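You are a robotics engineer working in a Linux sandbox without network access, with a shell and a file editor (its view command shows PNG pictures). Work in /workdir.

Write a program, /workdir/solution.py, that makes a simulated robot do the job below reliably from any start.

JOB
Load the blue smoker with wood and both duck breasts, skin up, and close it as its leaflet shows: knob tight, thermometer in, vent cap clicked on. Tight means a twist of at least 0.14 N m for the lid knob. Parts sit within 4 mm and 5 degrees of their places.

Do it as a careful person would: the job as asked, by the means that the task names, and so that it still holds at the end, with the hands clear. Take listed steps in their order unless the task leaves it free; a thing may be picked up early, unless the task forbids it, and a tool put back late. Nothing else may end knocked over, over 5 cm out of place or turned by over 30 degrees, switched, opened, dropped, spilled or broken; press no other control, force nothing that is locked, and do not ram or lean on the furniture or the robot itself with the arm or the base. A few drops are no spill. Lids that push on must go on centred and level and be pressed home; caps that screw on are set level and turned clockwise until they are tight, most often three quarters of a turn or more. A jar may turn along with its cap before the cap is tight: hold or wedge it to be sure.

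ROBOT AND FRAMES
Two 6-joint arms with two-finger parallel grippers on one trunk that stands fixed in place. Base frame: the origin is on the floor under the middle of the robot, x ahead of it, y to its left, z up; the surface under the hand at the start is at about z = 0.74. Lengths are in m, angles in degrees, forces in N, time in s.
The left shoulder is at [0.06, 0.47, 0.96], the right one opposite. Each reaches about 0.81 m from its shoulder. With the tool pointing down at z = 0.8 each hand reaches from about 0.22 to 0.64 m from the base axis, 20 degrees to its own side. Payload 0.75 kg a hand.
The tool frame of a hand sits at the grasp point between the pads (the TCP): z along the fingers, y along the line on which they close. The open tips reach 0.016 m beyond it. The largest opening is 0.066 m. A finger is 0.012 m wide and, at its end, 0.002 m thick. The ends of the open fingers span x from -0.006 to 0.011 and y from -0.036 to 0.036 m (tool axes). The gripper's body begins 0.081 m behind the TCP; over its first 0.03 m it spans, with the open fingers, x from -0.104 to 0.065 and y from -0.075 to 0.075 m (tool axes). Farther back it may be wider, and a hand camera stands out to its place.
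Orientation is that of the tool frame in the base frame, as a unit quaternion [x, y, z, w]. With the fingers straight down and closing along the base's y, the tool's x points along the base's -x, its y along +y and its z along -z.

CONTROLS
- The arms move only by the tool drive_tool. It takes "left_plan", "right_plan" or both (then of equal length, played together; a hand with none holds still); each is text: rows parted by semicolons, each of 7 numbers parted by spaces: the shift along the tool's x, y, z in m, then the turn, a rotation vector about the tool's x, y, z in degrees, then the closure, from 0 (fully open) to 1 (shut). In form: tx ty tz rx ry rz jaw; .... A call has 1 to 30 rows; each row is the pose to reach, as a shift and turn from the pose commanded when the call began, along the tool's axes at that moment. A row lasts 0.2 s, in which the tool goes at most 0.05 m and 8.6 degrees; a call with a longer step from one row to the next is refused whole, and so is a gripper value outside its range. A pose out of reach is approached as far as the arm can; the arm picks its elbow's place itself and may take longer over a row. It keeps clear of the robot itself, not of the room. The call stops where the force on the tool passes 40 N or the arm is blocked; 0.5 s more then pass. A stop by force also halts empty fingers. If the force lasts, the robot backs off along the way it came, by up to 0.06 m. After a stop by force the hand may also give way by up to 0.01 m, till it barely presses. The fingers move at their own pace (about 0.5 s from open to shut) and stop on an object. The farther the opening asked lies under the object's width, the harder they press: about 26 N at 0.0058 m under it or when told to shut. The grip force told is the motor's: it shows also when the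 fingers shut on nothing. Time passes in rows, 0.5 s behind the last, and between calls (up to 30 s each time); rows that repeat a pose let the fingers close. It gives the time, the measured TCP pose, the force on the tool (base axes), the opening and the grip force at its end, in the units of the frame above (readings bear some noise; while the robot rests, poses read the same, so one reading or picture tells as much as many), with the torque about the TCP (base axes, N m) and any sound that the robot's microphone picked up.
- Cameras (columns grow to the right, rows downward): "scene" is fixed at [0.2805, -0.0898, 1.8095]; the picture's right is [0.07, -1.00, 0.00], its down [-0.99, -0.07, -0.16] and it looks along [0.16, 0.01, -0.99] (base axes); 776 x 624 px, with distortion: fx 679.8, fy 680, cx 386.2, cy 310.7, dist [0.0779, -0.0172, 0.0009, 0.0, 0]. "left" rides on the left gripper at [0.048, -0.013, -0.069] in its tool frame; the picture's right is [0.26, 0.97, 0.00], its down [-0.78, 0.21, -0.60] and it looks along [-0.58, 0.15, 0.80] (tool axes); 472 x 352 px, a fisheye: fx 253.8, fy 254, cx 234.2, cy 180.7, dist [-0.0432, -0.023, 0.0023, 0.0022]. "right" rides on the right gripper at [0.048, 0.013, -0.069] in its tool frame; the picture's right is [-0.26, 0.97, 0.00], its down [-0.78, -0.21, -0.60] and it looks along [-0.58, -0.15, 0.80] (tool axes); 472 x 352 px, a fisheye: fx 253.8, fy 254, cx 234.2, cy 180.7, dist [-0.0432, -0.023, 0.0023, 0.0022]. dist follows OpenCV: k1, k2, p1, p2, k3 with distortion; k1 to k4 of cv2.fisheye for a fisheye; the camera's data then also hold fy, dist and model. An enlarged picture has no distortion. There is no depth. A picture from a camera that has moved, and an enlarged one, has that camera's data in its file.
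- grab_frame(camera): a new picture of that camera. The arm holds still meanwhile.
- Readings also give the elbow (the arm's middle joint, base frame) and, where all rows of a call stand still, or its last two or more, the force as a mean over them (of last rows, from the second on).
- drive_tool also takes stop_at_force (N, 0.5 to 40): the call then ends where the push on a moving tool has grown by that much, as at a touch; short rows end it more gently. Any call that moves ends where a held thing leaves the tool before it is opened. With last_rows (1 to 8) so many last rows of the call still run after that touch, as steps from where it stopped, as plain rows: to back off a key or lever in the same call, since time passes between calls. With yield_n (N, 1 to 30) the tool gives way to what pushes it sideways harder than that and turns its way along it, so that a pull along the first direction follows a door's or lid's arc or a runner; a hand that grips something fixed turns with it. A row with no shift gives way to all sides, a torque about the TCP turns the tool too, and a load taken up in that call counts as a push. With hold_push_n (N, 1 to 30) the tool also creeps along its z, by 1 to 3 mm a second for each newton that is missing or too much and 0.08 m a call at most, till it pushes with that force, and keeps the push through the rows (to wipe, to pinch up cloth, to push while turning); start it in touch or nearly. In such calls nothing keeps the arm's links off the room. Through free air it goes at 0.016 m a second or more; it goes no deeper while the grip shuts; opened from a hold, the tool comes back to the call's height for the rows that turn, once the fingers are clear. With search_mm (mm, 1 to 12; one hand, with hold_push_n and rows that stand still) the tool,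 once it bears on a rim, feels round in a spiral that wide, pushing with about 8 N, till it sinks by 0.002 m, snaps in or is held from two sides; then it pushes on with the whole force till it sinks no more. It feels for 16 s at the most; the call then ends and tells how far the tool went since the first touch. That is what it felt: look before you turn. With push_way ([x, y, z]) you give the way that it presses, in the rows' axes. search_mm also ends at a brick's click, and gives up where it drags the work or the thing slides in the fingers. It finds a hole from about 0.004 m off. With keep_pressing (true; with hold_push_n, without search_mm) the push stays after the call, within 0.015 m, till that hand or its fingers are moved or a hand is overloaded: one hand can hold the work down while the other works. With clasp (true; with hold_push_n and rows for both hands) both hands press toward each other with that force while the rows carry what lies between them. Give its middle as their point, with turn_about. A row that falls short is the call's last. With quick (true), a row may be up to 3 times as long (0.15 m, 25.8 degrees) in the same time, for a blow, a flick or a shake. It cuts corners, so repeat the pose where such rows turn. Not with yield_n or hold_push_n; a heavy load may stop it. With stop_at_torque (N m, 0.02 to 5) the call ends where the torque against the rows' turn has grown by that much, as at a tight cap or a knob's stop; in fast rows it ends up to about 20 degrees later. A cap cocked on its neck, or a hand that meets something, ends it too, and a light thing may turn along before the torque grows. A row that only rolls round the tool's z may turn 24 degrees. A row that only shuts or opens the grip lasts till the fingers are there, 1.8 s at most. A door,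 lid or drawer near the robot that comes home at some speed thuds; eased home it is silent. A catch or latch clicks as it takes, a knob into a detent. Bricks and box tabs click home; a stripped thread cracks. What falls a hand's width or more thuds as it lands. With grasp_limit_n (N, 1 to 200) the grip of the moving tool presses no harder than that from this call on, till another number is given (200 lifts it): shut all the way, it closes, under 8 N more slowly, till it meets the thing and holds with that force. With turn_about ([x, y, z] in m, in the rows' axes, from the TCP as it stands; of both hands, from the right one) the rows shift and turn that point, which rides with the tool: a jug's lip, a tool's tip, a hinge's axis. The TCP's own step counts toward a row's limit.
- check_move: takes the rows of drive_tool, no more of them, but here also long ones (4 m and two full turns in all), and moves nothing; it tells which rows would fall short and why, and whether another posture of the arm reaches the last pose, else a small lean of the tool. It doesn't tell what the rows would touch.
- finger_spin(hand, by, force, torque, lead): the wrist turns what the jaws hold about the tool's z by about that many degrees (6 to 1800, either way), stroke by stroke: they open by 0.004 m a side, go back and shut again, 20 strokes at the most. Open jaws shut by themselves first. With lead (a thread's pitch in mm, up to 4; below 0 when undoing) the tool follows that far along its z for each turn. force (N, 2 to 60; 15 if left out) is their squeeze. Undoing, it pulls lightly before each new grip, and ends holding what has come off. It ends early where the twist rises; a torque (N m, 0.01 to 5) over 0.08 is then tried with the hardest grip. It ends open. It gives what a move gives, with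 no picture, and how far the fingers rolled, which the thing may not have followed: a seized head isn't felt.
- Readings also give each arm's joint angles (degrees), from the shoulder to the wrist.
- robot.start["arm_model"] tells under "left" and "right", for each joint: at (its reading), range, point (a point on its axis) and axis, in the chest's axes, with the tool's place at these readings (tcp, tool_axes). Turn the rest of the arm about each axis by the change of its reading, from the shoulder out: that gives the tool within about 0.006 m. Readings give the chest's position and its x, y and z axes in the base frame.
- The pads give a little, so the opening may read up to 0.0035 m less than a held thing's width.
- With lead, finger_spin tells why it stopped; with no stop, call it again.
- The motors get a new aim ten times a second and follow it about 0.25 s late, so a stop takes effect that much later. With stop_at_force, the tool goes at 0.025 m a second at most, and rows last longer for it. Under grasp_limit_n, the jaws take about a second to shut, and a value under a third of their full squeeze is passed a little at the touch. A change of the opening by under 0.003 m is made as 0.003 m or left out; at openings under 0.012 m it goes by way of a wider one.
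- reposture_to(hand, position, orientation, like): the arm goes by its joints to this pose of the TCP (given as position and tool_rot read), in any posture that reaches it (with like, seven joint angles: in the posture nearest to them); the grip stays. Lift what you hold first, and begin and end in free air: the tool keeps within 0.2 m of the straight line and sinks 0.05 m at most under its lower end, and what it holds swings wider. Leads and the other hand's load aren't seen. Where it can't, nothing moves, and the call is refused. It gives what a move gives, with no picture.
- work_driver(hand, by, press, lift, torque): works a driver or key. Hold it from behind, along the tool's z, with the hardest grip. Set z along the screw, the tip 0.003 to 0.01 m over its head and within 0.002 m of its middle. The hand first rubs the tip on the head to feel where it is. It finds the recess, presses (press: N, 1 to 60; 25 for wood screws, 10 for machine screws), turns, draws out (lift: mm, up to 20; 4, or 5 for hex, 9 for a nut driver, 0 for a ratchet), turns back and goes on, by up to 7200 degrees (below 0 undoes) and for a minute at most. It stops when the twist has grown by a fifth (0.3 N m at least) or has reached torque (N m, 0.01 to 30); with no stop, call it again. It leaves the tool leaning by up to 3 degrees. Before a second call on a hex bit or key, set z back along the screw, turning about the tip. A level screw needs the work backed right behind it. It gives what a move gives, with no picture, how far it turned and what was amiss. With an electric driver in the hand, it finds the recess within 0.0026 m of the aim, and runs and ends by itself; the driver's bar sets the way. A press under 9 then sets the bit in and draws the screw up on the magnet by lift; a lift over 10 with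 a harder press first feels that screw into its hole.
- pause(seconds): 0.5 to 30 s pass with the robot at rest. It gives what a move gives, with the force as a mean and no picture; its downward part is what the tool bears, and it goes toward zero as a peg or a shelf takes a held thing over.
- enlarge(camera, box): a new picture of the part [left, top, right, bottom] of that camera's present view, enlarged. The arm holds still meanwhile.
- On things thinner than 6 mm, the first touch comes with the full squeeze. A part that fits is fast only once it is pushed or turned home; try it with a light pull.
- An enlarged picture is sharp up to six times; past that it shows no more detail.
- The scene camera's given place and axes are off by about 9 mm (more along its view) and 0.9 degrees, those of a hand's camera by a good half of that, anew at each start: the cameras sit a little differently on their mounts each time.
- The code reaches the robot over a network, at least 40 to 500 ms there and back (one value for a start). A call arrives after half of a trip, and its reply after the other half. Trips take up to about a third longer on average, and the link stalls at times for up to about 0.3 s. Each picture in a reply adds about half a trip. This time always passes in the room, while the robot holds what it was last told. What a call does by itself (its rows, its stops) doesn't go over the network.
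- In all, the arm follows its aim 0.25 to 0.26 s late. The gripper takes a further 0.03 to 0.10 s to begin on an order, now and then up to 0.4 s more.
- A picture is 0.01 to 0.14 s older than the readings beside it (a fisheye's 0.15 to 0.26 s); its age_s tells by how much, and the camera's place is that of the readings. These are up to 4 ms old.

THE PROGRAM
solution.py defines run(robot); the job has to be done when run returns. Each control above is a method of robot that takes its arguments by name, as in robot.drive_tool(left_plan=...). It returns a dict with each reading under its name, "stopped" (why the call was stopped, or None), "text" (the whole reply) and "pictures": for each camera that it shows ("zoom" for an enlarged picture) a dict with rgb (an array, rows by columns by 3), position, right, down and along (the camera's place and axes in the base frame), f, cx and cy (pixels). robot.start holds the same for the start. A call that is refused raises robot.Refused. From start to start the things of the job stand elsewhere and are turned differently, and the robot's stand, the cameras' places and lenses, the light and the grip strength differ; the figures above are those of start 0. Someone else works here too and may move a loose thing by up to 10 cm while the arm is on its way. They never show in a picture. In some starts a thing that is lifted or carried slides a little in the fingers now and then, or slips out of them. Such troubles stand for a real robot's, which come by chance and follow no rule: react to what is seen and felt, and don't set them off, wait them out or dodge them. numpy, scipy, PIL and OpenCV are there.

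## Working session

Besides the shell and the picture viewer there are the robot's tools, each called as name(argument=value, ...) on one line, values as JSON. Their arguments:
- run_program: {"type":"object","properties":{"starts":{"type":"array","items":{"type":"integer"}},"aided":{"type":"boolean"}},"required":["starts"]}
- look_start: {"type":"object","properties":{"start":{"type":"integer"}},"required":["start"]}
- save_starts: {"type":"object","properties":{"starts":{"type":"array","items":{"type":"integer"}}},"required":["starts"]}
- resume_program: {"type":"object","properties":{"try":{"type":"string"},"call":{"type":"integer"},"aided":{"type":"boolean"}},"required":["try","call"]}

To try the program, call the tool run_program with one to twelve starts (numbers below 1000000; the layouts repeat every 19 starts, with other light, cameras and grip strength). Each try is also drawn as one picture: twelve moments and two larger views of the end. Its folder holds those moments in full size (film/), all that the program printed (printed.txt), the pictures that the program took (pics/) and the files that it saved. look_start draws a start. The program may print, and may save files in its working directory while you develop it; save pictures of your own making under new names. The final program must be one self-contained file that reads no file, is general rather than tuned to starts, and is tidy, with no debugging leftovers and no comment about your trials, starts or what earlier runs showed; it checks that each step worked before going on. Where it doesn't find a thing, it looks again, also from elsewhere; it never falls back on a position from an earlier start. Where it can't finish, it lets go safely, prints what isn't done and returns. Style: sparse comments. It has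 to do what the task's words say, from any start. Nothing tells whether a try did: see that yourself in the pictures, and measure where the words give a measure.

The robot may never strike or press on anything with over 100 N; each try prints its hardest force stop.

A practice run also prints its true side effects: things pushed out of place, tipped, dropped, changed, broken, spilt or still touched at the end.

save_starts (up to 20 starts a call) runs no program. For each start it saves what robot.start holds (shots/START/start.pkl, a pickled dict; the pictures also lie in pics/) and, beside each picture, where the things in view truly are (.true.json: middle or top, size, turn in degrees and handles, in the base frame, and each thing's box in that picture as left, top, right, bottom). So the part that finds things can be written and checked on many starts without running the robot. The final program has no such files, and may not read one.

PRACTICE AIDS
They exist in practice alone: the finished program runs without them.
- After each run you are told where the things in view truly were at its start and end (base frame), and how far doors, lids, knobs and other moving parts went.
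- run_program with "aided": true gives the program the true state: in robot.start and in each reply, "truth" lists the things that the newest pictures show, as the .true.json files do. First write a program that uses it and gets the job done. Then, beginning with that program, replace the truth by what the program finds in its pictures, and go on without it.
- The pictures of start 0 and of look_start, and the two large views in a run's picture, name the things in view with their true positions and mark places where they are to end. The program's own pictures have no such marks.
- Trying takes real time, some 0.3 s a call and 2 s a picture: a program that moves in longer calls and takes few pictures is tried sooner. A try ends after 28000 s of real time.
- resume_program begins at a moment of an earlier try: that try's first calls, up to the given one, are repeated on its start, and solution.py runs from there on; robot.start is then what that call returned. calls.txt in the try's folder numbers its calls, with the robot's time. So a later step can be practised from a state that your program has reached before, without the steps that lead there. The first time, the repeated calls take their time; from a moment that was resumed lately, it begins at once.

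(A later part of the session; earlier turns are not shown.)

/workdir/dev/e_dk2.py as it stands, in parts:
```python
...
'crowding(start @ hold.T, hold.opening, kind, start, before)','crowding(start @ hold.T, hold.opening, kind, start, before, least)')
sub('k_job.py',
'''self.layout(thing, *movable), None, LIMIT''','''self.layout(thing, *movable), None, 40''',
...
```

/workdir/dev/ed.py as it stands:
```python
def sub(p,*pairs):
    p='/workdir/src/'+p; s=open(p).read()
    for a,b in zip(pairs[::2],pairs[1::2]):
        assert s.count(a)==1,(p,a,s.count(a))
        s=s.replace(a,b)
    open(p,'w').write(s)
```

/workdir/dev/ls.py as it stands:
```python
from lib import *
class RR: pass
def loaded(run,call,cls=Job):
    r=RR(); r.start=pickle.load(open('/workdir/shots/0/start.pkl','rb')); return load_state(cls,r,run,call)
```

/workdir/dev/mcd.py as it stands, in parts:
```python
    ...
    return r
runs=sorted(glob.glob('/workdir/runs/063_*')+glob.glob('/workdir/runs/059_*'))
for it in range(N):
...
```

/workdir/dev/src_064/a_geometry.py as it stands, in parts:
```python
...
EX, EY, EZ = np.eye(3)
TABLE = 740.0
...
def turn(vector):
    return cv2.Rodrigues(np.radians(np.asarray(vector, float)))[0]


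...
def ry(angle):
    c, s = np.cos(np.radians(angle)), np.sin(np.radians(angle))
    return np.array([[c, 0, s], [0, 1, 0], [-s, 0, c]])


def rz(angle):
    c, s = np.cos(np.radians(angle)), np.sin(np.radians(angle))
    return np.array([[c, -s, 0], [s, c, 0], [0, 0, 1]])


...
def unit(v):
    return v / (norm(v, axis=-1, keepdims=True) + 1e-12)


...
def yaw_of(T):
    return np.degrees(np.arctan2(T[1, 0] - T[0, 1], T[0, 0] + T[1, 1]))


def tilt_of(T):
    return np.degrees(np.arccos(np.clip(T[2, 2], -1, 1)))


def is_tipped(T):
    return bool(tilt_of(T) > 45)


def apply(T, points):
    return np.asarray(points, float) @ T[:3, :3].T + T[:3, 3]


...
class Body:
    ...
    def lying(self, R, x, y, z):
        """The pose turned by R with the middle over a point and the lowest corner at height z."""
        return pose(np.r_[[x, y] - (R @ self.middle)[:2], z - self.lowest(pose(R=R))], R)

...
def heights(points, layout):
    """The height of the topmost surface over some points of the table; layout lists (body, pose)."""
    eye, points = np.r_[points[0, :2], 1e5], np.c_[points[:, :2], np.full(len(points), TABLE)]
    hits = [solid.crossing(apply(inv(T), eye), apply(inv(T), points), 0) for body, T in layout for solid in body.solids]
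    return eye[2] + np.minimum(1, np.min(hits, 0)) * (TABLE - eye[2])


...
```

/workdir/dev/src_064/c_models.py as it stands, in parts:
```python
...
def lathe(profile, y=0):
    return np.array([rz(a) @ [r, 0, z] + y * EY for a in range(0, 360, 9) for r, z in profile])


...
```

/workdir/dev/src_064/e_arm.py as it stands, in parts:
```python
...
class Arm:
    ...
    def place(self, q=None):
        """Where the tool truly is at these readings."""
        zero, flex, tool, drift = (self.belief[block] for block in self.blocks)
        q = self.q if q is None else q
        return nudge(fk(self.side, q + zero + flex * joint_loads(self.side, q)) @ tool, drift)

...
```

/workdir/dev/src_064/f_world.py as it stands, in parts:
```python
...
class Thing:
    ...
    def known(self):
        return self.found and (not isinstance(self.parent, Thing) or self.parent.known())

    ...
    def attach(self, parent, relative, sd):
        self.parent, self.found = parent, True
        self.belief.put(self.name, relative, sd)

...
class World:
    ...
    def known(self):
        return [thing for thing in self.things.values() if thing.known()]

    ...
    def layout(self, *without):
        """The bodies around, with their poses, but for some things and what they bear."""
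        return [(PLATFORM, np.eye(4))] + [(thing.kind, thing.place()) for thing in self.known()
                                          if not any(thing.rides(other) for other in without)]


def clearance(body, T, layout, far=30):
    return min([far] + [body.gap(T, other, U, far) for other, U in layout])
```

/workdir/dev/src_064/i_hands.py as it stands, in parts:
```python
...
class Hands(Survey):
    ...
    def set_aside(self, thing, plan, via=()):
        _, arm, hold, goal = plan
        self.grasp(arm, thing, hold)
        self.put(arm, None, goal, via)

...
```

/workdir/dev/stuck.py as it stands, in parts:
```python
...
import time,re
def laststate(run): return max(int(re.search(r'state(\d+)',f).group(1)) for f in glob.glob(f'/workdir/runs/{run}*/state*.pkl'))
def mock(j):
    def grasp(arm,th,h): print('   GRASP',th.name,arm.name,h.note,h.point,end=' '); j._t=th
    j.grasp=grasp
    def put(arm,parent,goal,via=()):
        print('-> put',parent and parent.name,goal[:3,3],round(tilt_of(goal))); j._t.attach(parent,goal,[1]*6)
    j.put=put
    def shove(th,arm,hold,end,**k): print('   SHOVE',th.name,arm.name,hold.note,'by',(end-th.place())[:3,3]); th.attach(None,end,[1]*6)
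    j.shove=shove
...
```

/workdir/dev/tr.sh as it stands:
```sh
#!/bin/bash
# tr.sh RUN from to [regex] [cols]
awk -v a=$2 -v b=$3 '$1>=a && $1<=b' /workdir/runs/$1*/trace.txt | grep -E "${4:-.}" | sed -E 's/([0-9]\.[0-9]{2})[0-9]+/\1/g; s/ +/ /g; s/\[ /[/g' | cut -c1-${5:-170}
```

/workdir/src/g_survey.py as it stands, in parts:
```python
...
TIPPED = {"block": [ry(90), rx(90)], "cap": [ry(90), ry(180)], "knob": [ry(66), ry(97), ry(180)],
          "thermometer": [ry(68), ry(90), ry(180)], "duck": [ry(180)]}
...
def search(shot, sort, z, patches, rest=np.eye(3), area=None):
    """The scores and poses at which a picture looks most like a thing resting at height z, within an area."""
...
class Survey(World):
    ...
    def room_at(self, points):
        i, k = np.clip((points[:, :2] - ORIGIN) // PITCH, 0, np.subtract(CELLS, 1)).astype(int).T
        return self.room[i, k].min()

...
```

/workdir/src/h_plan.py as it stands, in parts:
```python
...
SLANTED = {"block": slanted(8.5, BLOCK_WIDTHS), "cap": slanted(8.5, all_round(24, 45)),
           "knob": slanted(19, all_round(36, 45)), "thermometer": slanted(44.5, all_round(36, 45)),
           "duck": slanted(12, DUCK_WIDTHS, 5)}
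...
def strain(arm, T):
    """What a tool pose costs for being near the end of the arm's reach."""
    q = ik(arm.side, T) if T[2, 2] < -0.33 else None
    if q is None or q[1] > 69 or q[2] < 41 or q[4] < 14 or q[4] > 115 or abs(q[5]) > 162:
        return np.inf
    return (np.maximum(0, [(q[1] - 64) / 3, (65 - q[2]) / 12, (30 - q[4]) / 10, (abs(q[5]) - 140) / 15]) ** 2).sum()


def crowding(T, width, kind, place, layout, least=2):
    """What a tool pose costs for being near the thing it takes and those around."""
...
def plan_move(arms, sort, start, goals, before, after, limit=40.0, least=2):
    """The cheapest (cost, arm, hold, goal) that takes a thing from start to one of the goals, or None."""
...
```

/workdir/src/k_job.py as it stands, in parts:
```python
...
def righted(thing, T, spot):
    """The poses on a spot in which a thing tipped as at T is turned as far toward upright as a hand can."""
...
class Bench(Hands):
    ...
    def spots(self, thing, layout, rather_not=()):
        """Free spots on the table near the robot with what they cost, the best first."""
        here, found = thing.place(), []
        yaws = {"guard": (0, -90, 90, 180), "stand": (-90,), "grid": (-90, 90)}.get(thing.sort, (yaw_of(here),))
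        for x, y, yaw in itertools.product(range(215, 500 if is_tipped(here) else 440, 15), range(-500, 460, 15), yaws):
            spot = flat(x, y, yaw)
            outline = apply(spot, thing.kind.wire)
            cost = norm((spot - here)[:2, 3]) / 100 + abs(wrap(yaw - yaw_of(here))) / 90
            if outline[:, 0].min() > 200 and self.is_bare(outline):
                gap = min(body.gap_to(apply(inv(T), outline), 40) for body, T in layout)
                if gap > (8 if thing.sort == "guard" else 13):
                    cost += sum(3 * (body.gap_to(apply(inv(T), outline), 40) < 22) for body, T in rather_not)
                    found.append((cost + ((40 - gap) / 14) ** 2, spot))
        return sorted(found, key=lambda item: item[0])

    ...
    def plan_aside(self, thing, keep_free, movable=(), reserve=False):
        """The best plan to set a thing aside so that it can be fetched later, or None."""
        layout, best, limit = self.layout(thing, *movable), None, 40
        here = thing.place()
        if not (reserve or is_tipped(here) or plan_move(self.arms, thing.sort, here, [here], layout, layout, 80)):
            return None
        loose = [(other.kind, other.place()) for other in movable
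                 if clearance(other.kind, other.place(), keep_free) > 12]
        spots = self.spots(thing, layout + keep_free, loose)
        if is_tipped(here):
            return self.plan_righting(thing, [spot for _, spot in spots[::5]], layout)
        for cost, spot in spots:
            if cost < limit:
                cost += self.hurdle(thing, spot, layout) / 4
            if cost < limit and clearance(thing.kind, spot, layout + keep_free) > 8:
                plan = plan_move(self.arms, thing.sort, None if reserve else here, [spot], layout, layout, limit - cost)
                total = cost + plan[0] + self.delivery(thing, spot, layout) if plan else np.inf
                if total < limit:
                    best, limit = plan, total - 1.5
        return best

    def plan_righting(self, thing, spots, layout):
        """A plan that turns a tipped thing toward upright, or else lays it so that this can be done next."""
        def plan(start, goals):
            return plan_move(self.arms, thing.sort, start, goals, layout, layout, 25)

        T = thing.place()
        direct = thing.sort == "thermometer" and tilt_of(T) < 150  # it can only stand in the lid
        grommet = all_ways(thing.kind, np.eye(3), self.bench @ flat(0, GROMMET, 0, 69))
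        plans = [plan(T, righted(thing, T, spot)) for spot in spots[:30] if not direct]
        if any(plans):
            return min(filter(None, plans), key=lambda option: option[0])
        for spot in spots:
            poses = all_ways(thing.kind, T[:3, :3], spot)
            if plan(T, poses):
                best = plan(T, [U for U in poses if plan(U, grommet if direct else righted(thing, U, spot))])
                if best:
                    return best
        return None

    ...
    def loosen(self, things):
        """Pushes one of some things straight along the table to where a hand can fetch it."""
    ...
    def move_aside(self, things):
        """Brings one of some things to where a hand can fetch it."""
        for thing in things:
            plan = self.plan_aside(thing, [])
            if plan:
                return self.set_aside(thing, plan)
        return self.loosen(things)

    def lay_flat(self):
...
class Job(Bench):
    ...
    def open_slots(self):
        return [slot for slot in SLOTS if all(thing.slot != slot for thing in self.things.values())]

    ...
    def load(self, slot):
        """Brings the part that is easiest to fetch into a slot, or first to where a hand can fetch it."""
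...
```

```bash
cd /workdir/dev; ./tr.sh 065_start243 697 734 "" 150 | grep -v "fit \(pan\|grid\|guard\|stand\|knob\|right\|lid\|board\|cap\|therm\)" | head -60; ./tr.sh 065_start243 1182 1221 "" 150 | grep -v "fit \(pan\|grid\|guard\|stand\|knob\|right\|lid\|board\|cap\|therm\)" | sed -n '12,50p'; grep -n "shot\|look" ../runs/065_start243/trace.txt | awk -F'[: ]+' '$2>=697 && $2<=734' | head -3
```

```text
697 zoom #223
697 fit duck 1 ok 0.64 59 [0.6 -0.4 -3. -0. 0.1 0.2] sd [2.9 2.3 8. 0.6 0.6 1.7]
697 fit duck 1 ok 0.63 58 [0.6 -0.4 -3.3 -0. 0.1 0.2] sd [5. 4.6 8. 0.6 0.6 4.3]
697 INSPECT duck 1 0.64 [-0.1 46.2 49.5] 0.4 0.1
697 AUDIT duck 1 vs pan err [0.4 -0. -0.8] yaw 0.1 tilt est 0.4 true 0 true rel [-0.2 46. 50. ] yaw 0.0
697 STATE [('duck', 'pan', -46.6, 49.5)]
697 GRASP duck 2 right (0, 175, 7) [319.6 -335.3 764.9]
698 jump right [318.9 -333.9 915. ] q [25.4 -5.9 126. 4.5 58.5 -89. ] miss [0.1 -0.1 -0. 0. -0.2 0.2] 
699 play right 3 dev [0.1 0.1 -0.1 0. 0.1 0.4] F [-3.4 0.1 -1.1] w 66.1 {'grasp_limit_n': 200} 
700 look right #224 at [319.5 -333. 915.4] q [25.5 -5.9 126. 4.7 58.2 -88.9]
701 play right 9 dev [-0.3 -0.2 0.2 0.2 -0. -0.4] F [2.1 0.3 6.7] w 66.1 {} 
701 miss [-0. -0.2 0.9 0.3 -0.3 0.3] q [-0.2 -0.4 0.3 0.3 -0.3 -0.7] way [0 0 0 0 1 1]
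702 look right #225 at [318.8 -334.1 821.9] q [25.4 6.6 133.5 5.8 38.2 -91.5]
702 fit duck 2 ok 0.85 65 [-0.3 0.9 -0.3 0.5 0.4 -0.3] sd [1.3 1.4 1.6 1.3 1.6 0.9]
703 play right 5 dev [-0.2 -0. -0. -0. 0.4 -0.4] F [0.4 0.2 6.5] w 66.1 {} 
703 miss [0. 0.1 0.1 -0. 0.1 0.5] q [-0. 0. -0.1 0. 0.2 -0.5] way [0 0 0 0 1 1]
704 look right #226 at [318.7 -333.4 788.1] q [25.5 13.1 134. 7. 31.9 -92.7]
704 fit duck 2 ok 0.83 59 [0. 0.3 -0.1 0.1 -0.1 0. ] sd [1.2 1.3 1.3 1.2 1.5 0.8]
705 play right 5 dev [-0. 0.2 -0.1 -0.2 0.4 0. ] F [-0.2 -0.4 6.1] w 66.1 {} 
705 miss [-0.5 0.4 -1.1 -0.2 0.2 0.2] q [0.2 0.3 -0.1 -0.2 0.1 0.1] way [0 0 0 0 1 1]
706 play right 4 dev [0.1 -0.1 0.1 -0.2 0. 0.2] F [2.8 2.8 6.1] w 66.1 {} 
706 miss [0.7 0.1 0.7 0.1 -0.4 -0.2] q [0. -0.2 0.2 -0.1 -0.3 0.3] way [1 0 0 0 1 1]
707 play right 2 dev [0.1 0. 0.1 -0.2 -0.1 0.3] F [0.3 0.4 5.7] w 66.1 {} 
707 miss [-0. -0.6 -0.2 -0. -0. -0.2] q [-0.1 0. 0.1 -0.1 -0.1 0.2] way [1 0 0 0 1 1]
708 play right 2 dev [-0.2 0.2 0.1 0.1 0.2 -0.4] F [-1.3 -0.6 5.6] w 66.1 {} 
708 miss [-0. -0.9 -0.8 0. 0.2 0. ] q [-0.2 0.2 -0. 0.3 0. -0.5] way [1 0 0 0 1 1]
709 play right 3 dev [-0. 1.8 0.2 0.1 -0.3 -0.2] F [8.5 3.5 -9.2] w 66.1 {} 
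709 miss [-1.2 0.4 -1.2 -0.1 0.2 0. ] q [0.2 0.2 0.1 0. -0.1 0.1] way [0 1 0 0 0 0]
710 look right #227 at [317.6 -333.1 764.9] q [25.5 17.4 134.6 8.1 26.9 -93.4]
710 fit duck 2 ok 0.66 42 [-0.2 -0. 1. -0.1 0.1 0.1] sd [1.1 1.2 1.2 1.2 1.4 0.7]
710 fit duck 2 ok 0.77 47 [-0.1 0.2 1.6 -0.7 -0. -0.8] sd [4.6 4.6 2.4 1.3 1.5 4.1]
710 AUDIT duck 2 vs world err [-0.4 -1. -0.9] yaw 25.6 tilt est 178.0 true 180 
710 grasp miss [-1.1 0. -2.6 0.5 0.1 0.9]
711 play right 5 dev [-0. 1.7 0.2 -0. -0.3 -0.2] F [6.6 3.1 -4. ] w 47.9 {'grasp_limit_n': 5} 
712 play right 8 dev [0. 2. 0.6 -0.4 -0.4 0.1] F [-1.5 -0.2 -11.7] w 47.9 {} 
712 miss [-0.7 -1. -1.4 -0.3 0. 0.1] q [0.1 0.2 0.1 -0.5 -0.2 0.4] way [0 1 1 1 0 0]
713 look right #228 at [316.6 -334.4 784.4] q [25.6 13.3 134.5 6.7 31.2 -92. ]
713 fit duck 2 ok 0.68 37 [0.4 0.6 -0.9 0.9 0.4 0.7] sd [1.3 1.5 1.5 2.1 1.7 1.6]
714 play right 3 dev [0.1 1.9 0.6 -0.1 -0.2 -0.1] F [-0.4 0.1 -13. ] w 47.9 {} 
714 miss [-0.3 -0.1 0.4 -0. 0. 0. ] q [0. -0.1 0. -0. 0.1 0. ] way [0 1 1 1 0 0]
715 play right 30 dev [0. 0.3 0.4 0.1 0.1 -0.1] F [-8.3 -6.1 1.6] w 47.9 {} 
716 play right 21 dev [0. 0.1 0.6 0.2 -0.2 -0.2] F [-6.5 -1.8 1.5] w 47.9 {} 
716 miss [-0.1 -0.1 0.3 0.1 0.1 -0.3] q [-0.1 -0.1 0. 0.3 0.1 -0. ] way [1 0 1 0 0 0]
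717 look right #229 at [321.4 -336.1 788.6] q [28.4 13.8 132.4 -3.1 34.5 99.1]
717 fit duck 2 ok 0.76 40 [-0.2 0. -0.5 0.2 -0.1 0.3] sd [1. 1.2 1.2 1.3 1.5 0.9]
717 AUDIT duck 2 vs world err [-1.3 -2.1 -1.1] yaw 28.7 tilt est 177.7 true 179 
718 play right 4 dev [0.1 -0.1 0.5 -0.2 0. 0.1] F [-4.9 -2.6 4.2] w 47.9 {} 
718 miss [1.5 0.4 0.9 0.1 -0.4 -0.1] q [-0. -0.2 -0. -0.1 -0.2 0.2] way [1 0 1 1 1 0]
718 lowered to 17.1 rest 18.2 [-1.5 -0.5 -1.1 -0.2 0.4 0.1]
719 play right 5 dev [-0. -0.1 0.4 0.3 0. -0.3] F [-3.3 -0.9 6. ] w 47.9 {} 
719 miss [1.8 1. 1. 0.4 -0.3 -0.1] q [-0.1 -0.2 -0.1 0.3 -0.2 -0.2] way [1 0 1 0 1 1]
719 lowered to 12.2 rest 13.5 [-1.8 -1. -1.3 -0.3 0.2 0.1]
720 play right 5 dev [-0.2 0. 0.4 0.2 0. -0.4] F [-7. -3.4 2.8] w 47.9 {} 
720 miss [1.1 0.8 0.4 0.3 -0.2 -0. ] q [-0.1 -0.1 -0.1 0.2 -0.2 -0.2] way [0 0 1 1 1 0]
720 lowered to 7.3 rest 8.0 [-1.2 -0.8 -0.7 -0.2 -0.1 0. ]
721 play right 3 dev [-0.2 -0.1 0.4 0.3 -0.1 -0.5] F [0.6 -0.7 6.4] w 47.9 {} 
721 miss [1.2 1.1 1. 0.4 -0.3 -0. ] q [-0. -0.2 0. 0.3 -0.3 -0.3] way [0 0 1 1 1 0]
721 lowered to 2.4 rest 3.6 [-1.2 -1.2 -1.2 -0.3 -0.1 0. ]
722 play right 4 dev [-0.1 -0.1 0.4 0.3 0.1 -0.2] F [-2.7 -2.4 6.4] w 47.9 {} 
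722 miss [0.5 1.3 0.8 0.3 -0.2 -0.1] q [0.1 -0.2 -0. 0.3 -0.1 -0. ] way [0 0 1 1 1 0]
1186 miss [0.1 0.8 -0.8 0.2 -0.3 -0.2] q [0.1 0. 0. 0. -0.3 0.4] way [1 0 0 1 1 0]
1187 look right #396 at [321.8 -323. 814.1] q [45.6 31.9 108.3 -24.7 79.8 -24.4]
1187 fit duck 2 ok 0.87 69 [-0.1 -0. 0.1 -0.2 0. 0. ] sd [1.5 1.5 1.7 1.3 1.4 0.9]
1188 play right 5 dev [0.1 0.2 0.4 0.4 -0.1 -0.2] F [-8.2 -6.8 4.8] w 66.1 {} 
1188 miss [-0.6 0.6 -1. 0.4 0. -0.2] q [-0. -0. 0.1 0.3 -0.3 0. ] way [1 0 1 1 1 0]
1189 look right #397 at [321.1 -323.1 781. ] q [45.6 36.8 107.8 -24.8 75.9 -22.7]
1189 fit duck 2 ok 0.91 69 [0.6 0.9 -0.5 0. -0. -0.1] sd [1.2 1.3 1.5 1.2 1.3 0.8]
1190 play right 5 dev [0. 0.2 0.5 0.4 0.1 -0.4] F [-6.3 -6.1 6.6] w 66.1 {} 
1190 miss [-0.3 -0.5 -0.1 0.1 0.2 -0.2] q [-0.1 -0.1 0.1 0.2 -0.1 -0.2] way [1 0 1 1 1 0]
1191 play right 5 dev [-0.1 0.3 0.3 0.3 0.3 -0.3] F [-6.9 -6.4 6.8] w 66.1 {} 
1191 miss [0.3 0.7 0.3 -0. 0. 0. ] q [0. 0.1 -0.2 0. 0.2 -0.1] way [0 0 1 1 1 0]
1192 play right 3 dev [-0.1 0.3 0.1 0.2 -0. -0.2] F [-7.3 -8.5 4.7] w 66.1 {} 
1192 miss [0.5 -0.1 0.3 -0.2 -0.1 -0. ] q [-0. 0.1 -0.1 -0.1 0.2 0.1] way [0 0 1 1 0 0]
1193 play right 3 dev [-0.1 0.4 0.1 -0. -0. 0.2] F [-2.1 -2.6 4.8] w 66.1 {} 
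1193 miss [-0.3 0.4 -0.3 0.1 0.1 0. ] q [0. 0. -0. 0.1 -0. -0.1] way [0 0 1 0 0 1]
1194 play right 3 dev [0.2 0.4 0. 0.2 -0. -0.3] F [-4.2 -2.6 4.9] w 66.1 {} 
1194 miss [0.1 0.1 -0.1 -0. 0. 0.1] q [0. 0. -0. -0.1 -0. -0.1] way [1 0 1 1 0 0]
1195 look right #398 at [322.1 -323.3 759.8] q [45.6 40.5 106.7 -25.4 74. -21.6]
1195 fit duck 2 ok 0.76 49 [-0.5 0.2 0.5 0.4 0. 0.2] sd [1.1 1.2 1.3 1.1 1.3 0.7]
1195 AUDIT duck 2 vs world err [-0.6 -0.5 -1. ] yaw 49.2 tilt est 177.8 true 180 
1195 grasp miss [0.4 0.1 -0.4 -0.4 0.1 -0. ]
1196 play right 5 dev [0.1 0.4 0. 0.2 -0. -0.1] F [-3.1 -2.3 5.3] w 48.3 {'grasp_limit_n': 5} 
1197 play right 8 dev [0.1 2.3 0.1 0.1 -0.5 0.3] F [3.6 3.1 -10.1] w 48.3 {} 
1197 miss [-1.2 -0. -1.2 0.1 0.1 -0.1] q [0. 0.1 0.1 0.2 -0.2 0.1] way [1 1 0 0 0 1]
1198 look right #399 at [321.4 -323.5 780.4] q [45.6 37.2 107.5 -25. 76.2 -22.6]
1198 fit duck 2 ok 0.85 42 [1. 0.3 -0.2 0.4 -0.1 -0.8] sd [1.3 1.5 1.6 2.1 1.6 1.6]
1199 play right 13 dev [0. 2.2 0.5 0.2 -0.3 0.1] F [2.9 3.3 -9.6] w 48.3 {} 
1199 miss [0.1 -0. -0.3 0.1 0.2 -0.1] q [-0.1 0.1 -0.1 0.2 0. -0.2] way [1 1 1 0 0 1]
1200 play right 30 dev [0.1 0.2 0.8 -0.9 -0.6 0.2] F [-17.3 -3.3 2.1] w 47.9 {} 
1201 play right 3 dev [0.1 0.1 1.1 -0.8 -0.7 0.2] F [-16.1 -2.2 3.1] w 47.9 {} 
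1201 miss [0.2 -1.4 0.1 -0.7 -0.5 -0. ] q [-0. -0.4 0.3 -0.7 -0.4 -0. ] way [1 0 1 0 0 1]
1202 play right 11 dev [0.1 0.3 1.2 -0.7 -0.3 -0.3] F [-14.9 -4.8 5.5] w 47.9 {} 
1202 miss [-0.5 -1.2 -2.9 -0.3 -0.4 0. ] q [-0.1 -0. 0.3 -0.3 -0.4 -0.5] way [1 0 1 0 1 1]
1203 look right #400 at [488.6 -166.6 821.3] q [14.7 55.8 71.3 67.8 82.8 -125.4]
1203 fit duck 2 BAD 0.29 14 [0.2 -0.4 -0.3 0. -0. -0.1] sd [1. 1.3 1.2 1.5 1.1 1.5]
1203 fit duck 2 ok 0.7 32 [0.6 -1.5 -1.3 -2.9 -2.3 -0.2] sd [1.4 2.2 2.3 3.1 1.7 1.6]
1203 fit duck 2 ok 0.8 34 [0.4 -0.8 -1.5 -2.9 -2.7 -0.3] sd [2.5 4.8 5.1 7. 3.5 2.1]
1203 fit duck 2 ok 0.82 40 [-0.2 0.2 -3.3 -1.2 -2.9 -1. ] sd [5.2 10.2 11.1 15.2 7.4 3.6]
1203 AUDIT duck 2 vs world err [0.2 -1.1 2.7] yaw 4.4 tilt est 70.0 true 69 
2221:700 look right #224 at [ 319.5 -333.   915.4] q [ 25.5  -5.9 126.    4.7  58.2 -88.9]
2228:702 look right #225 at [ 318.8 -334.1  821.9] q [ 25.4   6.6 133.5   5.8  38.2 -91.5]
2236:704 look right #226 at [ 318.7 -333.4  788.1] q [ 25.5  13.1 134.    7.   31.9 -92.7]
```

```bash
cd /workdir/dev; cat > e_dk3.py <<'E'
from ed import sub
sub('k_job.py',
'''        for x, y, yaw in itertools.product(range(215, 500 if is_tipped(here) else 440, 15), range(-500, 460, 15), yaws):
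''','''        far, step = (500, 30) if is_tipped(here) else (440, 15)
        for x, y, yaw in itertools.product(range(215, far, step), range(-500, 460, step), yaws):
''',
'''[spot for _, spot in spots[::5]], layout)''','''[spot for _, spot in spots], layout)''',
'''        def plan(start, goals):
            return plan_move(self.arms, thing.sort, start, goals, layout, layout, 25)
''','''        def plan(start, goals):
            return plan_move(self.arms, thing.sort, start, goals, layout, layout, 25 if start is T else 20)
''',
'''        """Brings one of some things to where a hand can fetch it."""
        for thing in things:
            plan = self.plan_aside(thing, [])
            if plan:
                return self.set_aside(thing, plan)
        return self.loosen(things)
''','''        """Brings one of some things to where a hand can fetch it, or else takes away what stands against them."""
        against = [(thing.kind, thing.place()) for thing in things]
        things = things + [other for other in self.known() if other.sort in ("stand", "knob", "block")
                           and not other.parent and other not in things
                           and clearance(other.kind, other.place(), against) < 12]
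        for thing in things:
            plan = self.plan_aside(thing, [])
            if plan:
                return self.set_aside(thing, plan)
        return self.loosen(things)
''')
E
python3 e_dk3.py; time python3 stuck.py 065_start242 065_start244 065_start243:653 065_start243:697 065_start243:734 065_start243:805 064_start229 2>&1 | sed 's/np.float64//g' | cut -c1-220
```

```text
065_start242 ('duck', 'pan', -46.6, 49.5) strays []
   duck 2 [310.39  92.26 775.08] tilt 42.7 [('pan', (-0.3)), ('stand', (-0.1)), ('cap', (8.9)), ('guard', (21.8)), ('grid', (9.7)), ('board', (-1.1)), ('duck 1', (19.1))]
   GRASP stand left (180, 10, 4.5) [ 0.    0.   18.83] -> put None [260. 205. 740.] 0
   GRASP duck 2 left (180, 5, 8) [0.   0.   4.42] -> put None [290. 325. 740.] 0
   GRASP duck 2 left (0, 5, 8) [0.   0.   4.42] -> put pan [  0.  -46.6  49.5] 0
065_start244 ('duck', 'pan', -46.6, 49.5) strays []
   duck 1 [327.19 146.96 740.  ] tilt 0.0 [('pan', (1.9)), ('stand', (2.0)), ('thermometer', (23.1)), ('cap', (20.8)), ('guard', (14.4)), ('grid', (24.8)), ('board', (4.1))]
   TROUBLE no hand can move the duck 4s
065_start243 ('duck', 'pan', -46.6, 49.5) strays []
   duck 2 [301.56 100.99 765.01] tilt 178.6 []
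   GRASP duck 2 left (180, 175, 7) [-0.26  0.   14.99] -> put None [275.21 189.79 765.45] 179
   GRASP duck 2 left (0, 135, 7) [ 2.12  0.   14.12] -> put None [473.72 101.47 790.03] 66
   GRASP duck 2 left (0, 135, 7) [ 2.12  0.   14.12] -> put None [275.29  70.07 765.45] 179
   GRASP duck 2 left (0, 135, 7) [ 2.12  0.   14.12] -> put None [473.72 101.47 790.03] 66
065_start243 ('duck', 'pan', -46.6, 49.5) strays []
   duck 2 [ 319.56 -335.33  764.93] tilt 177.8 []
   GRASP duck 2 right (180, 175, 7) [-0.26  0.   14.99] -> put None [ 305.33 -350.35  766.27] 178
   GRASP duck 2 right (0, 125, 7) [-2.46  0.   13.72] -> put None [ 309.4  -360.22  788.96] 63
   GRASP duck 2 right (0, 125, 7) [-2.46  0.   13.72] -> put None [ 335.33 -350.35  766.27] 178
   GRASP duck 2 right (0, 125, 7) [-2.46  0.   13.72] -> put None [ 309.4  -360.22  788.96] 63
065_start243 ('duck', 'pan', -46.6, 49.5) strays []
   duck 2 [ 320.8  -332.5   764.94] tilt 179.0 []
   GRASP duck 2 right (0, 175, 7) [-0.26  0.   14.99] -> put None [ 335.13 -320.18  765.52] 179
   TROUBLE no hand can move the duck 11s
065_start243 ('duck', 'pan', -46.6, 49.5) strays []
   duck 2 [ 321.76 -320.21  764.96] tilt 177.6 []
   TROUBLE no hand can move the duck 11s
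064_start229 ('duck', 'pan', -46.6, 49.5) strays []
   duck 2 [326.65  96.66 764.98] tilt 179.0 [('pan', (22.4)), ('stand', (2.1)), ('thermometer', (20.9)), ('cap', (16.5)), ('board', (1.9))]
   TROUBLE no hand can move the duck 8s
real	1m0.264s
user	1m0.371s
sys	0m0.082s
```

```bash
cd /workdir/dev; cat > e_dk4.py <<'E'
from ed import sub
sub('k_job.py',
'''        far, step = (500, 30) if is_tipped(here) else (440, 15)
''','''        far, step, shape = 440, 15, thing.kind.wire
        if is_tipped(here):  # it may be laid down in any direction
            far, step, shape = 500, 30, lathe([(thing.kind.size.max() / 2, 1), (1, 1)])
''',
'''            outline = apply(spot, thing.kind.wire)
''','''            outline = apply(spot, shape)
''',
'''        plans = [plan(T, righted(thing, T, spot)) for spot in spots[:30] if not direct]
        if any(plans):
            return min(filter(None, plans), key=lambda option: option[0])
''','''        plans = (plan(T, righted(thing, T, spot)) for spot in spots if not direct)
        plans = list(itertools.islice(filter(None, plans), 12))
        if plans:
            return min(plans, key=lambda option: option[0])
''')
E
python3 e_dk4.py; cat > mcf.py <<'E'
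# Monte-Carlo: tipped things, with noise on every placement
from stuck import *
import io,contextlib
rng=np.random.default_rng(int(sys.argv[1])); N=int(sys.argv[2]); sort=sys.argv[3]; out=[]
runs=sorted(glob.glob('/workdir/runs/063_*')+glob.glob('/workdir/runs/059_*'))
for it in range(N):
    run=runs[rng.integers(len(runs))]; name=run.split('/')[-1]; S=[]
    for f in sorted(glob.glob(run+'/state*.pkl')):
        n=int(re.search(r'state(\d+)',f).group(1)); j=loaded(name,n)
        if j.open_slots() and j.open_slots()[0][0]==sort and j.things['pan'].place()[0,3]<320: S.append(n)
    if not S: continue
    j=loaded(name,S[-1]); slot=j.open_slots()[0]; t=[t for t in j.known() if t.sort==sort and not t.slot][0]; lay=j.layout(t)
    a,b=t.place(),j.things['pan'].place()
    for _ in range(300):
        s=rng.random(); xy=a[:2,3]*(1-s)+b[:2,3]*s+rng.normal(0,30,2)
        T=t.kind.lying(rz(rng.uniform(0,360))@TIPPED[sort][rng.integers(len(TIPPED[sort]))],*xy,TABLE)
        if clearance(t.kind,T,lay)>14 and heights(apply(T,t.kind.wire),lay).max()<TABLE+1 and xy[0]>200: break
    else: continue
    t.attach(None,T,[1]*6); mock(j); put=j.put
    def noisy(arm,parent,goal,via=()):
        if not parent:
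            k=j._t.kind; m=apply(goal,k.middle); R=goal[:3,:3]; tl=tilt_of(goal)
            if sort=='duck' and tl<80 or tl<35 and sort!='thermometer': R=rz(yaw_of(goal))
            elif 80<tl<125 and sort in('knob','cap','block','thermometer') and abs(tl-tilt_of(j._t.place()))>20: R=turn((({'knob':97,'thermometer':90}.get(sort,90))-tl)*unit(np.cross(EZ,R[:,2])))@R
            goal=k.lying(rz(rng.normal(0,2))@R,*(m[:2]+rng.normal(0,2,2)),TABLE)
        put(arm,parent,goal)
    j.put=noisy; buf=io.StringIO(); t0=time.time()
    with contextlib.redirect_stdout(buf):
        for k in range(7):
            if slot not in j.open_slots(): break
            try: j.load(slot)
            except Trouble as e: print('TROUBLE',e); break
    ok=slot not in j.open_slots(); out.append(ok); txt=buf.getvalue()
    print('OK ' if ok else 'BAD',name,sort,T[:3,3].round(),round(tilt_of(T)),re.findall(r'put (\w+) .*?\] (\d+)|(TROUBLE)',txt),'%.0fs'%(time.time()-t0),flush=True)
print(np.mean(out),len(out))
E
(timeout 500 python3 mcf.py 1 10 duck > o1.txt 2>&1 &); (for s in knob cap block thermometer; do timeout 130 python3 mcf.py 2 5 $s; done) > o2.txt 2>&1; sleep 20; cat o1.txt o2.txt | sed "s/'//g; s/, )/)/g" | cut -c1-200
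```

```text
OK  063_start211 duck [327. 103. 765.] 180 [(None, 0), (pan, 0)] 1s
BAD 059_start176 duck [315. 119. 765.] 180 [(, , TROUBLE)] 2s
BAD 059_start183 duck [387. 111. 765.] 180 [(, , TROUBLE)] 4s
OK  063_start216 duck [309. 161. 765.] 180 [(None, 180), (None, 0), (pan, 0)] 5s
BAD 063_start219 duck [337. 155. 765.] 180 [(, , TROUBLE)] 4s
0.4 5
OK  063_start219 knob [ 344. -221.  750.] 66 [(None, 66), (None, 0), (lid, 0)] 3s
OK  059_start178 knob [ 244. -152.  768.] 180 [(None, 97), (None, 0), (lid, 0)] 6s
OK  063_start213 knob [ 305. -149.  761.] 97 [(None, 0), (lid, 0)] 1s
OK  059_start177 knob [ 320. -104.  768.] 180 [(None, 97), (None, 0), (lid, 0)] 4s
1.0 4
OK  063_start219 cap [320. 121. 757.] 180 [(None, 90), (None, 0), (lid, 0)] 6s
OK  059_start182 cap [ 349. -217.  757.] 180 [(None, 90), (None, 0), (lid, 0)] 3s
OK  059_start176 cap [308. 143. 757.] 180 [(None, 180), (None, 90), (None, 90), (None, 0), (lid, 0)] 29s
OK  059_start177 cap [348. 143. 757.] 180 [(None, 90), (None, 90), (None, 0), (lid, 0)] 8s
OK  059_start186 cap [ 383. -158.  757.] 180 [(None, 90), (None, 0), (lid, 0)] 10s
1.0 5
OK  063_start219 block [ 369. -150.  756.] 90 [(None, 0), (pan, 0)] 1s
OK  063_start212 block [292.  64. 754.] 90 [(None, 0), (pan, 0)] 0s
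OK  063_start220 block [323.  62. 754.] 90 [(None, 90), (None, 0), (pan, 0)] 3s
OK  063_start214 block [302. 123. 756.] 90 [(None, 90), (None, 0), (pan, 0)] 3s
OK  059_start185 block [ 298. -251.  756.] 90 [(None, 0), (pan, 0)] 1s
1.0 5
OK  063_start219 thermometer [320. 152. 792.] 180 [(None, 90), (None, 90), (lid, 0)] 2s
OK  059_start182 thermometer [ 349. -180.  792.] 180 [(None, 90), (None, 90), (lid, 0)] 2s
OK  059_start176 thermometer [297. 147. 742.] 68 [(lid, 0)] 0s
OK  059_start178 thermometer [ 355. -151.  792.] 180 [(None, 90), (lid, 0)] 3s
BAD 059_start177 thermometer [213. 244. 742.] 68 [(, , TROUBLE)] 2s
0.8 5
```

```bash
cd /workdir/dev; cat > t_fl.py <<'E'
from stuck import *
for name,xy in (('059_start176',(315,119)),('059_start183',(387,111)),('063_start219',(337,155))):
    S=[]
    for f in sorted(glob.glob(f'/workdir/runs/{name}/state*.pkl')):
        n=int(re.search(r'state(\d+)',f).group(1)); j=loaded(name,n)
        if j.open_slots() and j.open_slots()[0][0]=='duck': S.append(n)
    j=loaded(name,S[-1]); t=[t for t in j.known() if t.sort=='duck' and not t.slot][0]; lay=j.layout(t)
    print(name,[(o.name,o.place()[:2,3].round()) for o in j.known() if not o.parent])
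    for yaw in range(0,180,20):
        T=t.kind.lying(rz(yaw)@ry(180),*xy,TABLE)
        if clearance(t.kind,T,lay)<10: continue
        t.attach(None,T,[1]*6); sp=[s for _,s in j.spots(t,lay)]
        picks=[(a.name,h.note[1]) for a in j.arms for h in SLANTED['duck'] if strain(a,T@h.T)+crowding(T@h.T,h.opening,t.kind,T,lay)<20]
        t0=time.time(); p=j.plan_aside(t,[])
        print(' ',yaw,len(sp),[tuple(int(v) for v in s[:2,3]) for s in sp[:6]],len(picks),sorted(set(picks))[:3],p and (round(p[0],1),p[1].name,p[3][:3,3].round(),round(tilt_of(p[3]))),round(time.time()-t0))
E
python3 t_fl.py 2>&1 | cut -c1-260
```

```text
059_start176 [('lid', array([584., 305.])), ('pan', array([296.,  -6.])), ('stand', array([304., 218.])), ('board', array([428., 235.])), ('duck 1', array([428., 162.])), ('knob', array([ 350., -291.]))]
  0 20 [(485, 10), (485, -20), (305, -170), (335, -170), (365, -170), (485, -50)] 0 [] None 1
  20 20 [(485, 10), (485, -20), (305, -170), (335, -170), (365, -170), (485, -50)] 2 [('left', 160), ('left', 165)] None 3
  40 20 [(485, 10), (485, -20), (305, -170), (335, -170), (365, -170), (485, -50)] 2 [('left', 170), ('left', 175)] None 2
  140 20 [(485, 10), (485, -20), (305, -170), (335, -170), (365, -170), (485, -50)] 6 [('left', 160), ('left', 165), ('left', 170)] None 1
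  160 20 [(485, 10), (485, -20), (305, -170), (335, -170), (365, -170), (485, -50)] 0 [] None 1
059_start183 [('lid', array([598., 327.])), ('pan', array([294.,  -6.])), ('stand', array([291., 219.])), ('board', array([395., 297.])), ('duck 1', array([406., 225.])), ('knob', array([277., 117.]))]
  0 38 [(485, 70), (485, 40), (485, 10), (485, -20), (485, -50), (485, -80)] 0 [] None 2
  20 38 [(485, 70), (485, 40), (485, 10), (485, -20), (485, -50), (485, -80)] 13 [('left', 130), ('left', 135), ('left', 140)] None 6
  160 38 [(485, 70), (485, 40), (485, 10), (485, -20), (485, -50), (485, -80)] 0 [] None 2
063_start219 [('lid', array([596., 368.])), ('pan', array([295.,  17.])), ('stand', array([259., 160.])), ('board', array([430., 269.])), ('duck 2', array([429., 196.])), ('knob', array([ 368., -228.]))]
  60 37 [(305, 310), (275, 310), (305, 340), (275, 340), (485, 40), (485, 10)] 24 [('left', 130), ('left', 135), ('left', 140)] None 8
  80 37 [(305, 310), (275, 310), (305, 340), (275, 340), (485, 40), (485, 10)] 24 [('left', 130), ('left', 135), ('left', 140)] (np.float64(9.8), 'left', array([303., 329., 790.]), 65) 2
  100 37 [(305, 310), (275, 310), (305, 340), (275, 340), (485, 40), (485, 10)] 7 [('left', 165), ('left', 170), ('left', 175)] None 6
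  120 37 [(305, 310), (275, 310), (305, 340), (275, 340), (485, 40), (485, 10)] 6 [('left', 165), ('left', 170), ('left', 175)] None 4
```

```bash
cd /workdir/dev; cat > e_dk5.py <<'E'
from ed import sub
sub('k_job.py',
'''lathe([(thing.kind.size.max() / 2, 1), (1, 1)])''','''lathe([(thing.kind.size[1] / 2, 1)])''',
'''        def plan(start, goals):
            return plan_move(''','''        def plan(start, goals):
            goals = [U for U in goals if clearance(thing.kind, U, layout[1:], 9) > 8
                     and self.room_at(apply(U, thing.kind.wire)) > 25]
            return plan_move(''')
E
python3 e_dk5.py; python3 t_fl.py 2>&1 | sed -E 's/\[\([0-9]+, .*\)\] ([0-9]+ \[)/\1/' | cut -c1-200;  (timeout 400 python3 mcf.py 1 16 duck > o1.txt 2>&1 &); (for s in knob cap block thermometer; do timeout 130 python3 mcf.py 2 5 $s; done) > o2.txt 2>&1; sleep 60; cat o1.txt o2.txt | sed "s/'//g; s/, )/)/g" | cut -c1-200;  python3 stuck.py 065_start243:734 065_start243:805 | cut -c1-150
```

```text
059_start176 [('lid', array([584., 305.])), ('pan', array([296.,  -6.])), ('stand', array([304., 218.])), ('board', array([428., 235.])), ('duck 1', array([428., 162.])), ('knob', array([ 350., -291.]
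  0 56 0 [] None 5
  20 56 2 [('left', 160), ('left', 165)] None 12
  40 56 2 [('left', 170), ('left', 175)] None 12
  140 56 6 [('left', 160), ('left', 165), ('left', 170)] None 9
  160 56 0 [] None 4
059_start183 [('lid', array([598., 327.])), ('pan', array([294.,  -6.])), ('stand', array([291., 219.])), ('board', array([395., 297.])), ('duck 1', array([406., 225.])), ('knob', array([277., 117.]))
  0 93 0 [] None 5
  20 93 13 [('left', 130), ('left', 135), ('left', 140)] (np.float64(10.5), 'left', array([478., 181., 790.]), 65) 4
  160 93 0 [] None 5
063_start219 [('lid', array([596., 368.])), ('pan', array([295.,  17.])), ('stand', array([259., 160.])), ('board', array([430., 269.])), ('duck 2', array([429., 196.])), ('knob', array([ 368., -228.]
  60 99 24 [('left', 130), ('left', 135), ('left', 140)] (np.float64(10.8), 'left', array([335., 329., 790.]), 65) 5
  80 99 24 [('left', 130), ('left', 135), ('left', 140)] (np.float64(9.3), 'left', array([333., 329., 790.]), 65) 5
  100 99 7 [('left', 165), ('left', 170), ('left', 175)] (np.float64(0.3), 'left', array([335., 340., 765.]), 180) 13
  120 99 6 [('left', 165), ('left', 170), ('left', 175)] (np.float64(0.1), 'left', array([335., 340., 765.]), 180) 10
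OK  063_start211 duck [327. 103. 765.] 180 [(None, 0), (pan, 0)] 4s
BAD 059_start176 duck [315. 119. 765.] 180 [(, , TROUBLE)] 12s
BAD 059_start183 duck [387. 111. 765.] 180 [(, , TROUBLE)] 15s
OK  063_start216 duck [309. 161. 765.] 180 [(None, 180), (None, 0), (pan, 0)] 8s
OK  063_start219 duck [337. 155. 765.] 180 [(None, 180), (None, 0), (pan, 0)] 15s
OK  059_start178 duck [289. 112. 765.] 180 [(None, 0), (pan, 0)] 5s
OK  063_start219 duck [338. 183. 765.] 180 [(None, 0), (pan, 0)] 6s
OK  063_start219 duck [334. 200. 765.] 180 [(None, 180), (None, 0), (pan, 0)] 15s
0.75 8
OK  063_start219 knob [ 344. -221.  750.] 66 [(None, 66), (None, 0), (lid, 0)] 3s
OK  059_start178 knob [ 244. -152.  768.] 180 [(None, 97), (None, 0), (lid, 0)] 7s
OK  063_start213 knob [ 305. -149.  761.] 97 [(None, 0), (lid, 0)] 1s
OK  059_start177 knob [ 320. -104.  768.] 180 [(None, 97), (None, 0), (lid, 0)] 4s
1.0 4
OK  063_start219 cap [320. 121. 757.] 180 [(None, 90), (None, 0), (lid, 0)] 7s
OK  059_start182 cap [ 349. -217.  757.] 180 [(None, 90), (None, 0), (lid, 0)] 3s
OK  059_start176 cap [308. 143. 757.] 180 [(None, 180), (None, 90), (None, 90), (None, 0), (lid, 0)] 34s
OK  059_start177 cap [348. 143. 757.] 180 [(None, 90), (None, 90), (None, 0), (lid, 0)] 10s
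OK  059_start186 cap [ 383. -158.  757.] 180 [(None, 90), (None, 0), (lid, 0)] 12s
1.0 5
OK  063_start219 block [ 369. -150.  756.] 90 [(None, 0), (pan, 0)] 1s
OK  063_start212 block [292.  64. 754.] 90 [(None, 0), (pan, 0)] 0s
OK  063_start220 block [323.  62. 754.] 90 [(None, 90), (None, 0), (pan, 0)] 4s
OK  063_start214 block [302. 123. 756.] 90 [(None, 90), (None, 0), (pan, 0)] 4s
OK  059_start185 block [ 298. -251.  756.] 90 [(None, 0), (pan, 0)] 1s
1.0 5
BAD 063_start219 thermometer [320. 152. 792.] 180 [(None, 90), (, , TROUBLE)] 15s
OK  059_start182 thermometer [ 366. -164.  742.] 68 [(lid, 0)] 0s
OK  063_start221 thermometer [271.  94. 758.] 90 [(lid, 0)] 0s
0.6666666666666666 3
065_start243 ('duck', 'pan', -46.6, 49.5) strays []
   duck 2 [ 320.8  -332.5   764.94] tilt 179.0 []
   GRASP duck 2 right (0, 175, 7) [-0.26  0.   14.99] -> put None [ 335.13 -320.18  765.52] 179
   GRASP duck 2 right (0, 135, 7) [ 2.12  0.   14.12] -> put None [ 330.35 -339.59  790.15] 66
   GRASP duck 2 right (0, 5, 7) [0.26 0.   9.01] -> put None [ 338.72 -298.7   781.65] 49
   GRASP duck 2 right (0, 5, 7) [0.26 0.   9.01] -> put None [ 330.35 -279.59  790.15] 66
065_start243 ('duck', 'pan', -46.6, 49.5) strays []
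   duck 2 [ 321.76 -320.21  764.96] tilt 177.6 []
   GRASP duck 2 right (0, 175, 7) [-0.26  0.   14.99] -> put None [ 334.57 -320.3   766.07] 178
   GRASP duck 2 right (0, 135, 7) [ 2.12  0.   14.12] -> put None [ 330.39 -309.5   790.43] 67
   GRASP duck 2 right (0, 5, 7) [0.26 0.   9.01] -> put None [ 339.12 -268.4   781.15] 48
   GRASP duck 2 right (0, 5, 7) [0.26 0.   9.01] -> put None [ 330.39 -249.5   790.43] 67
```

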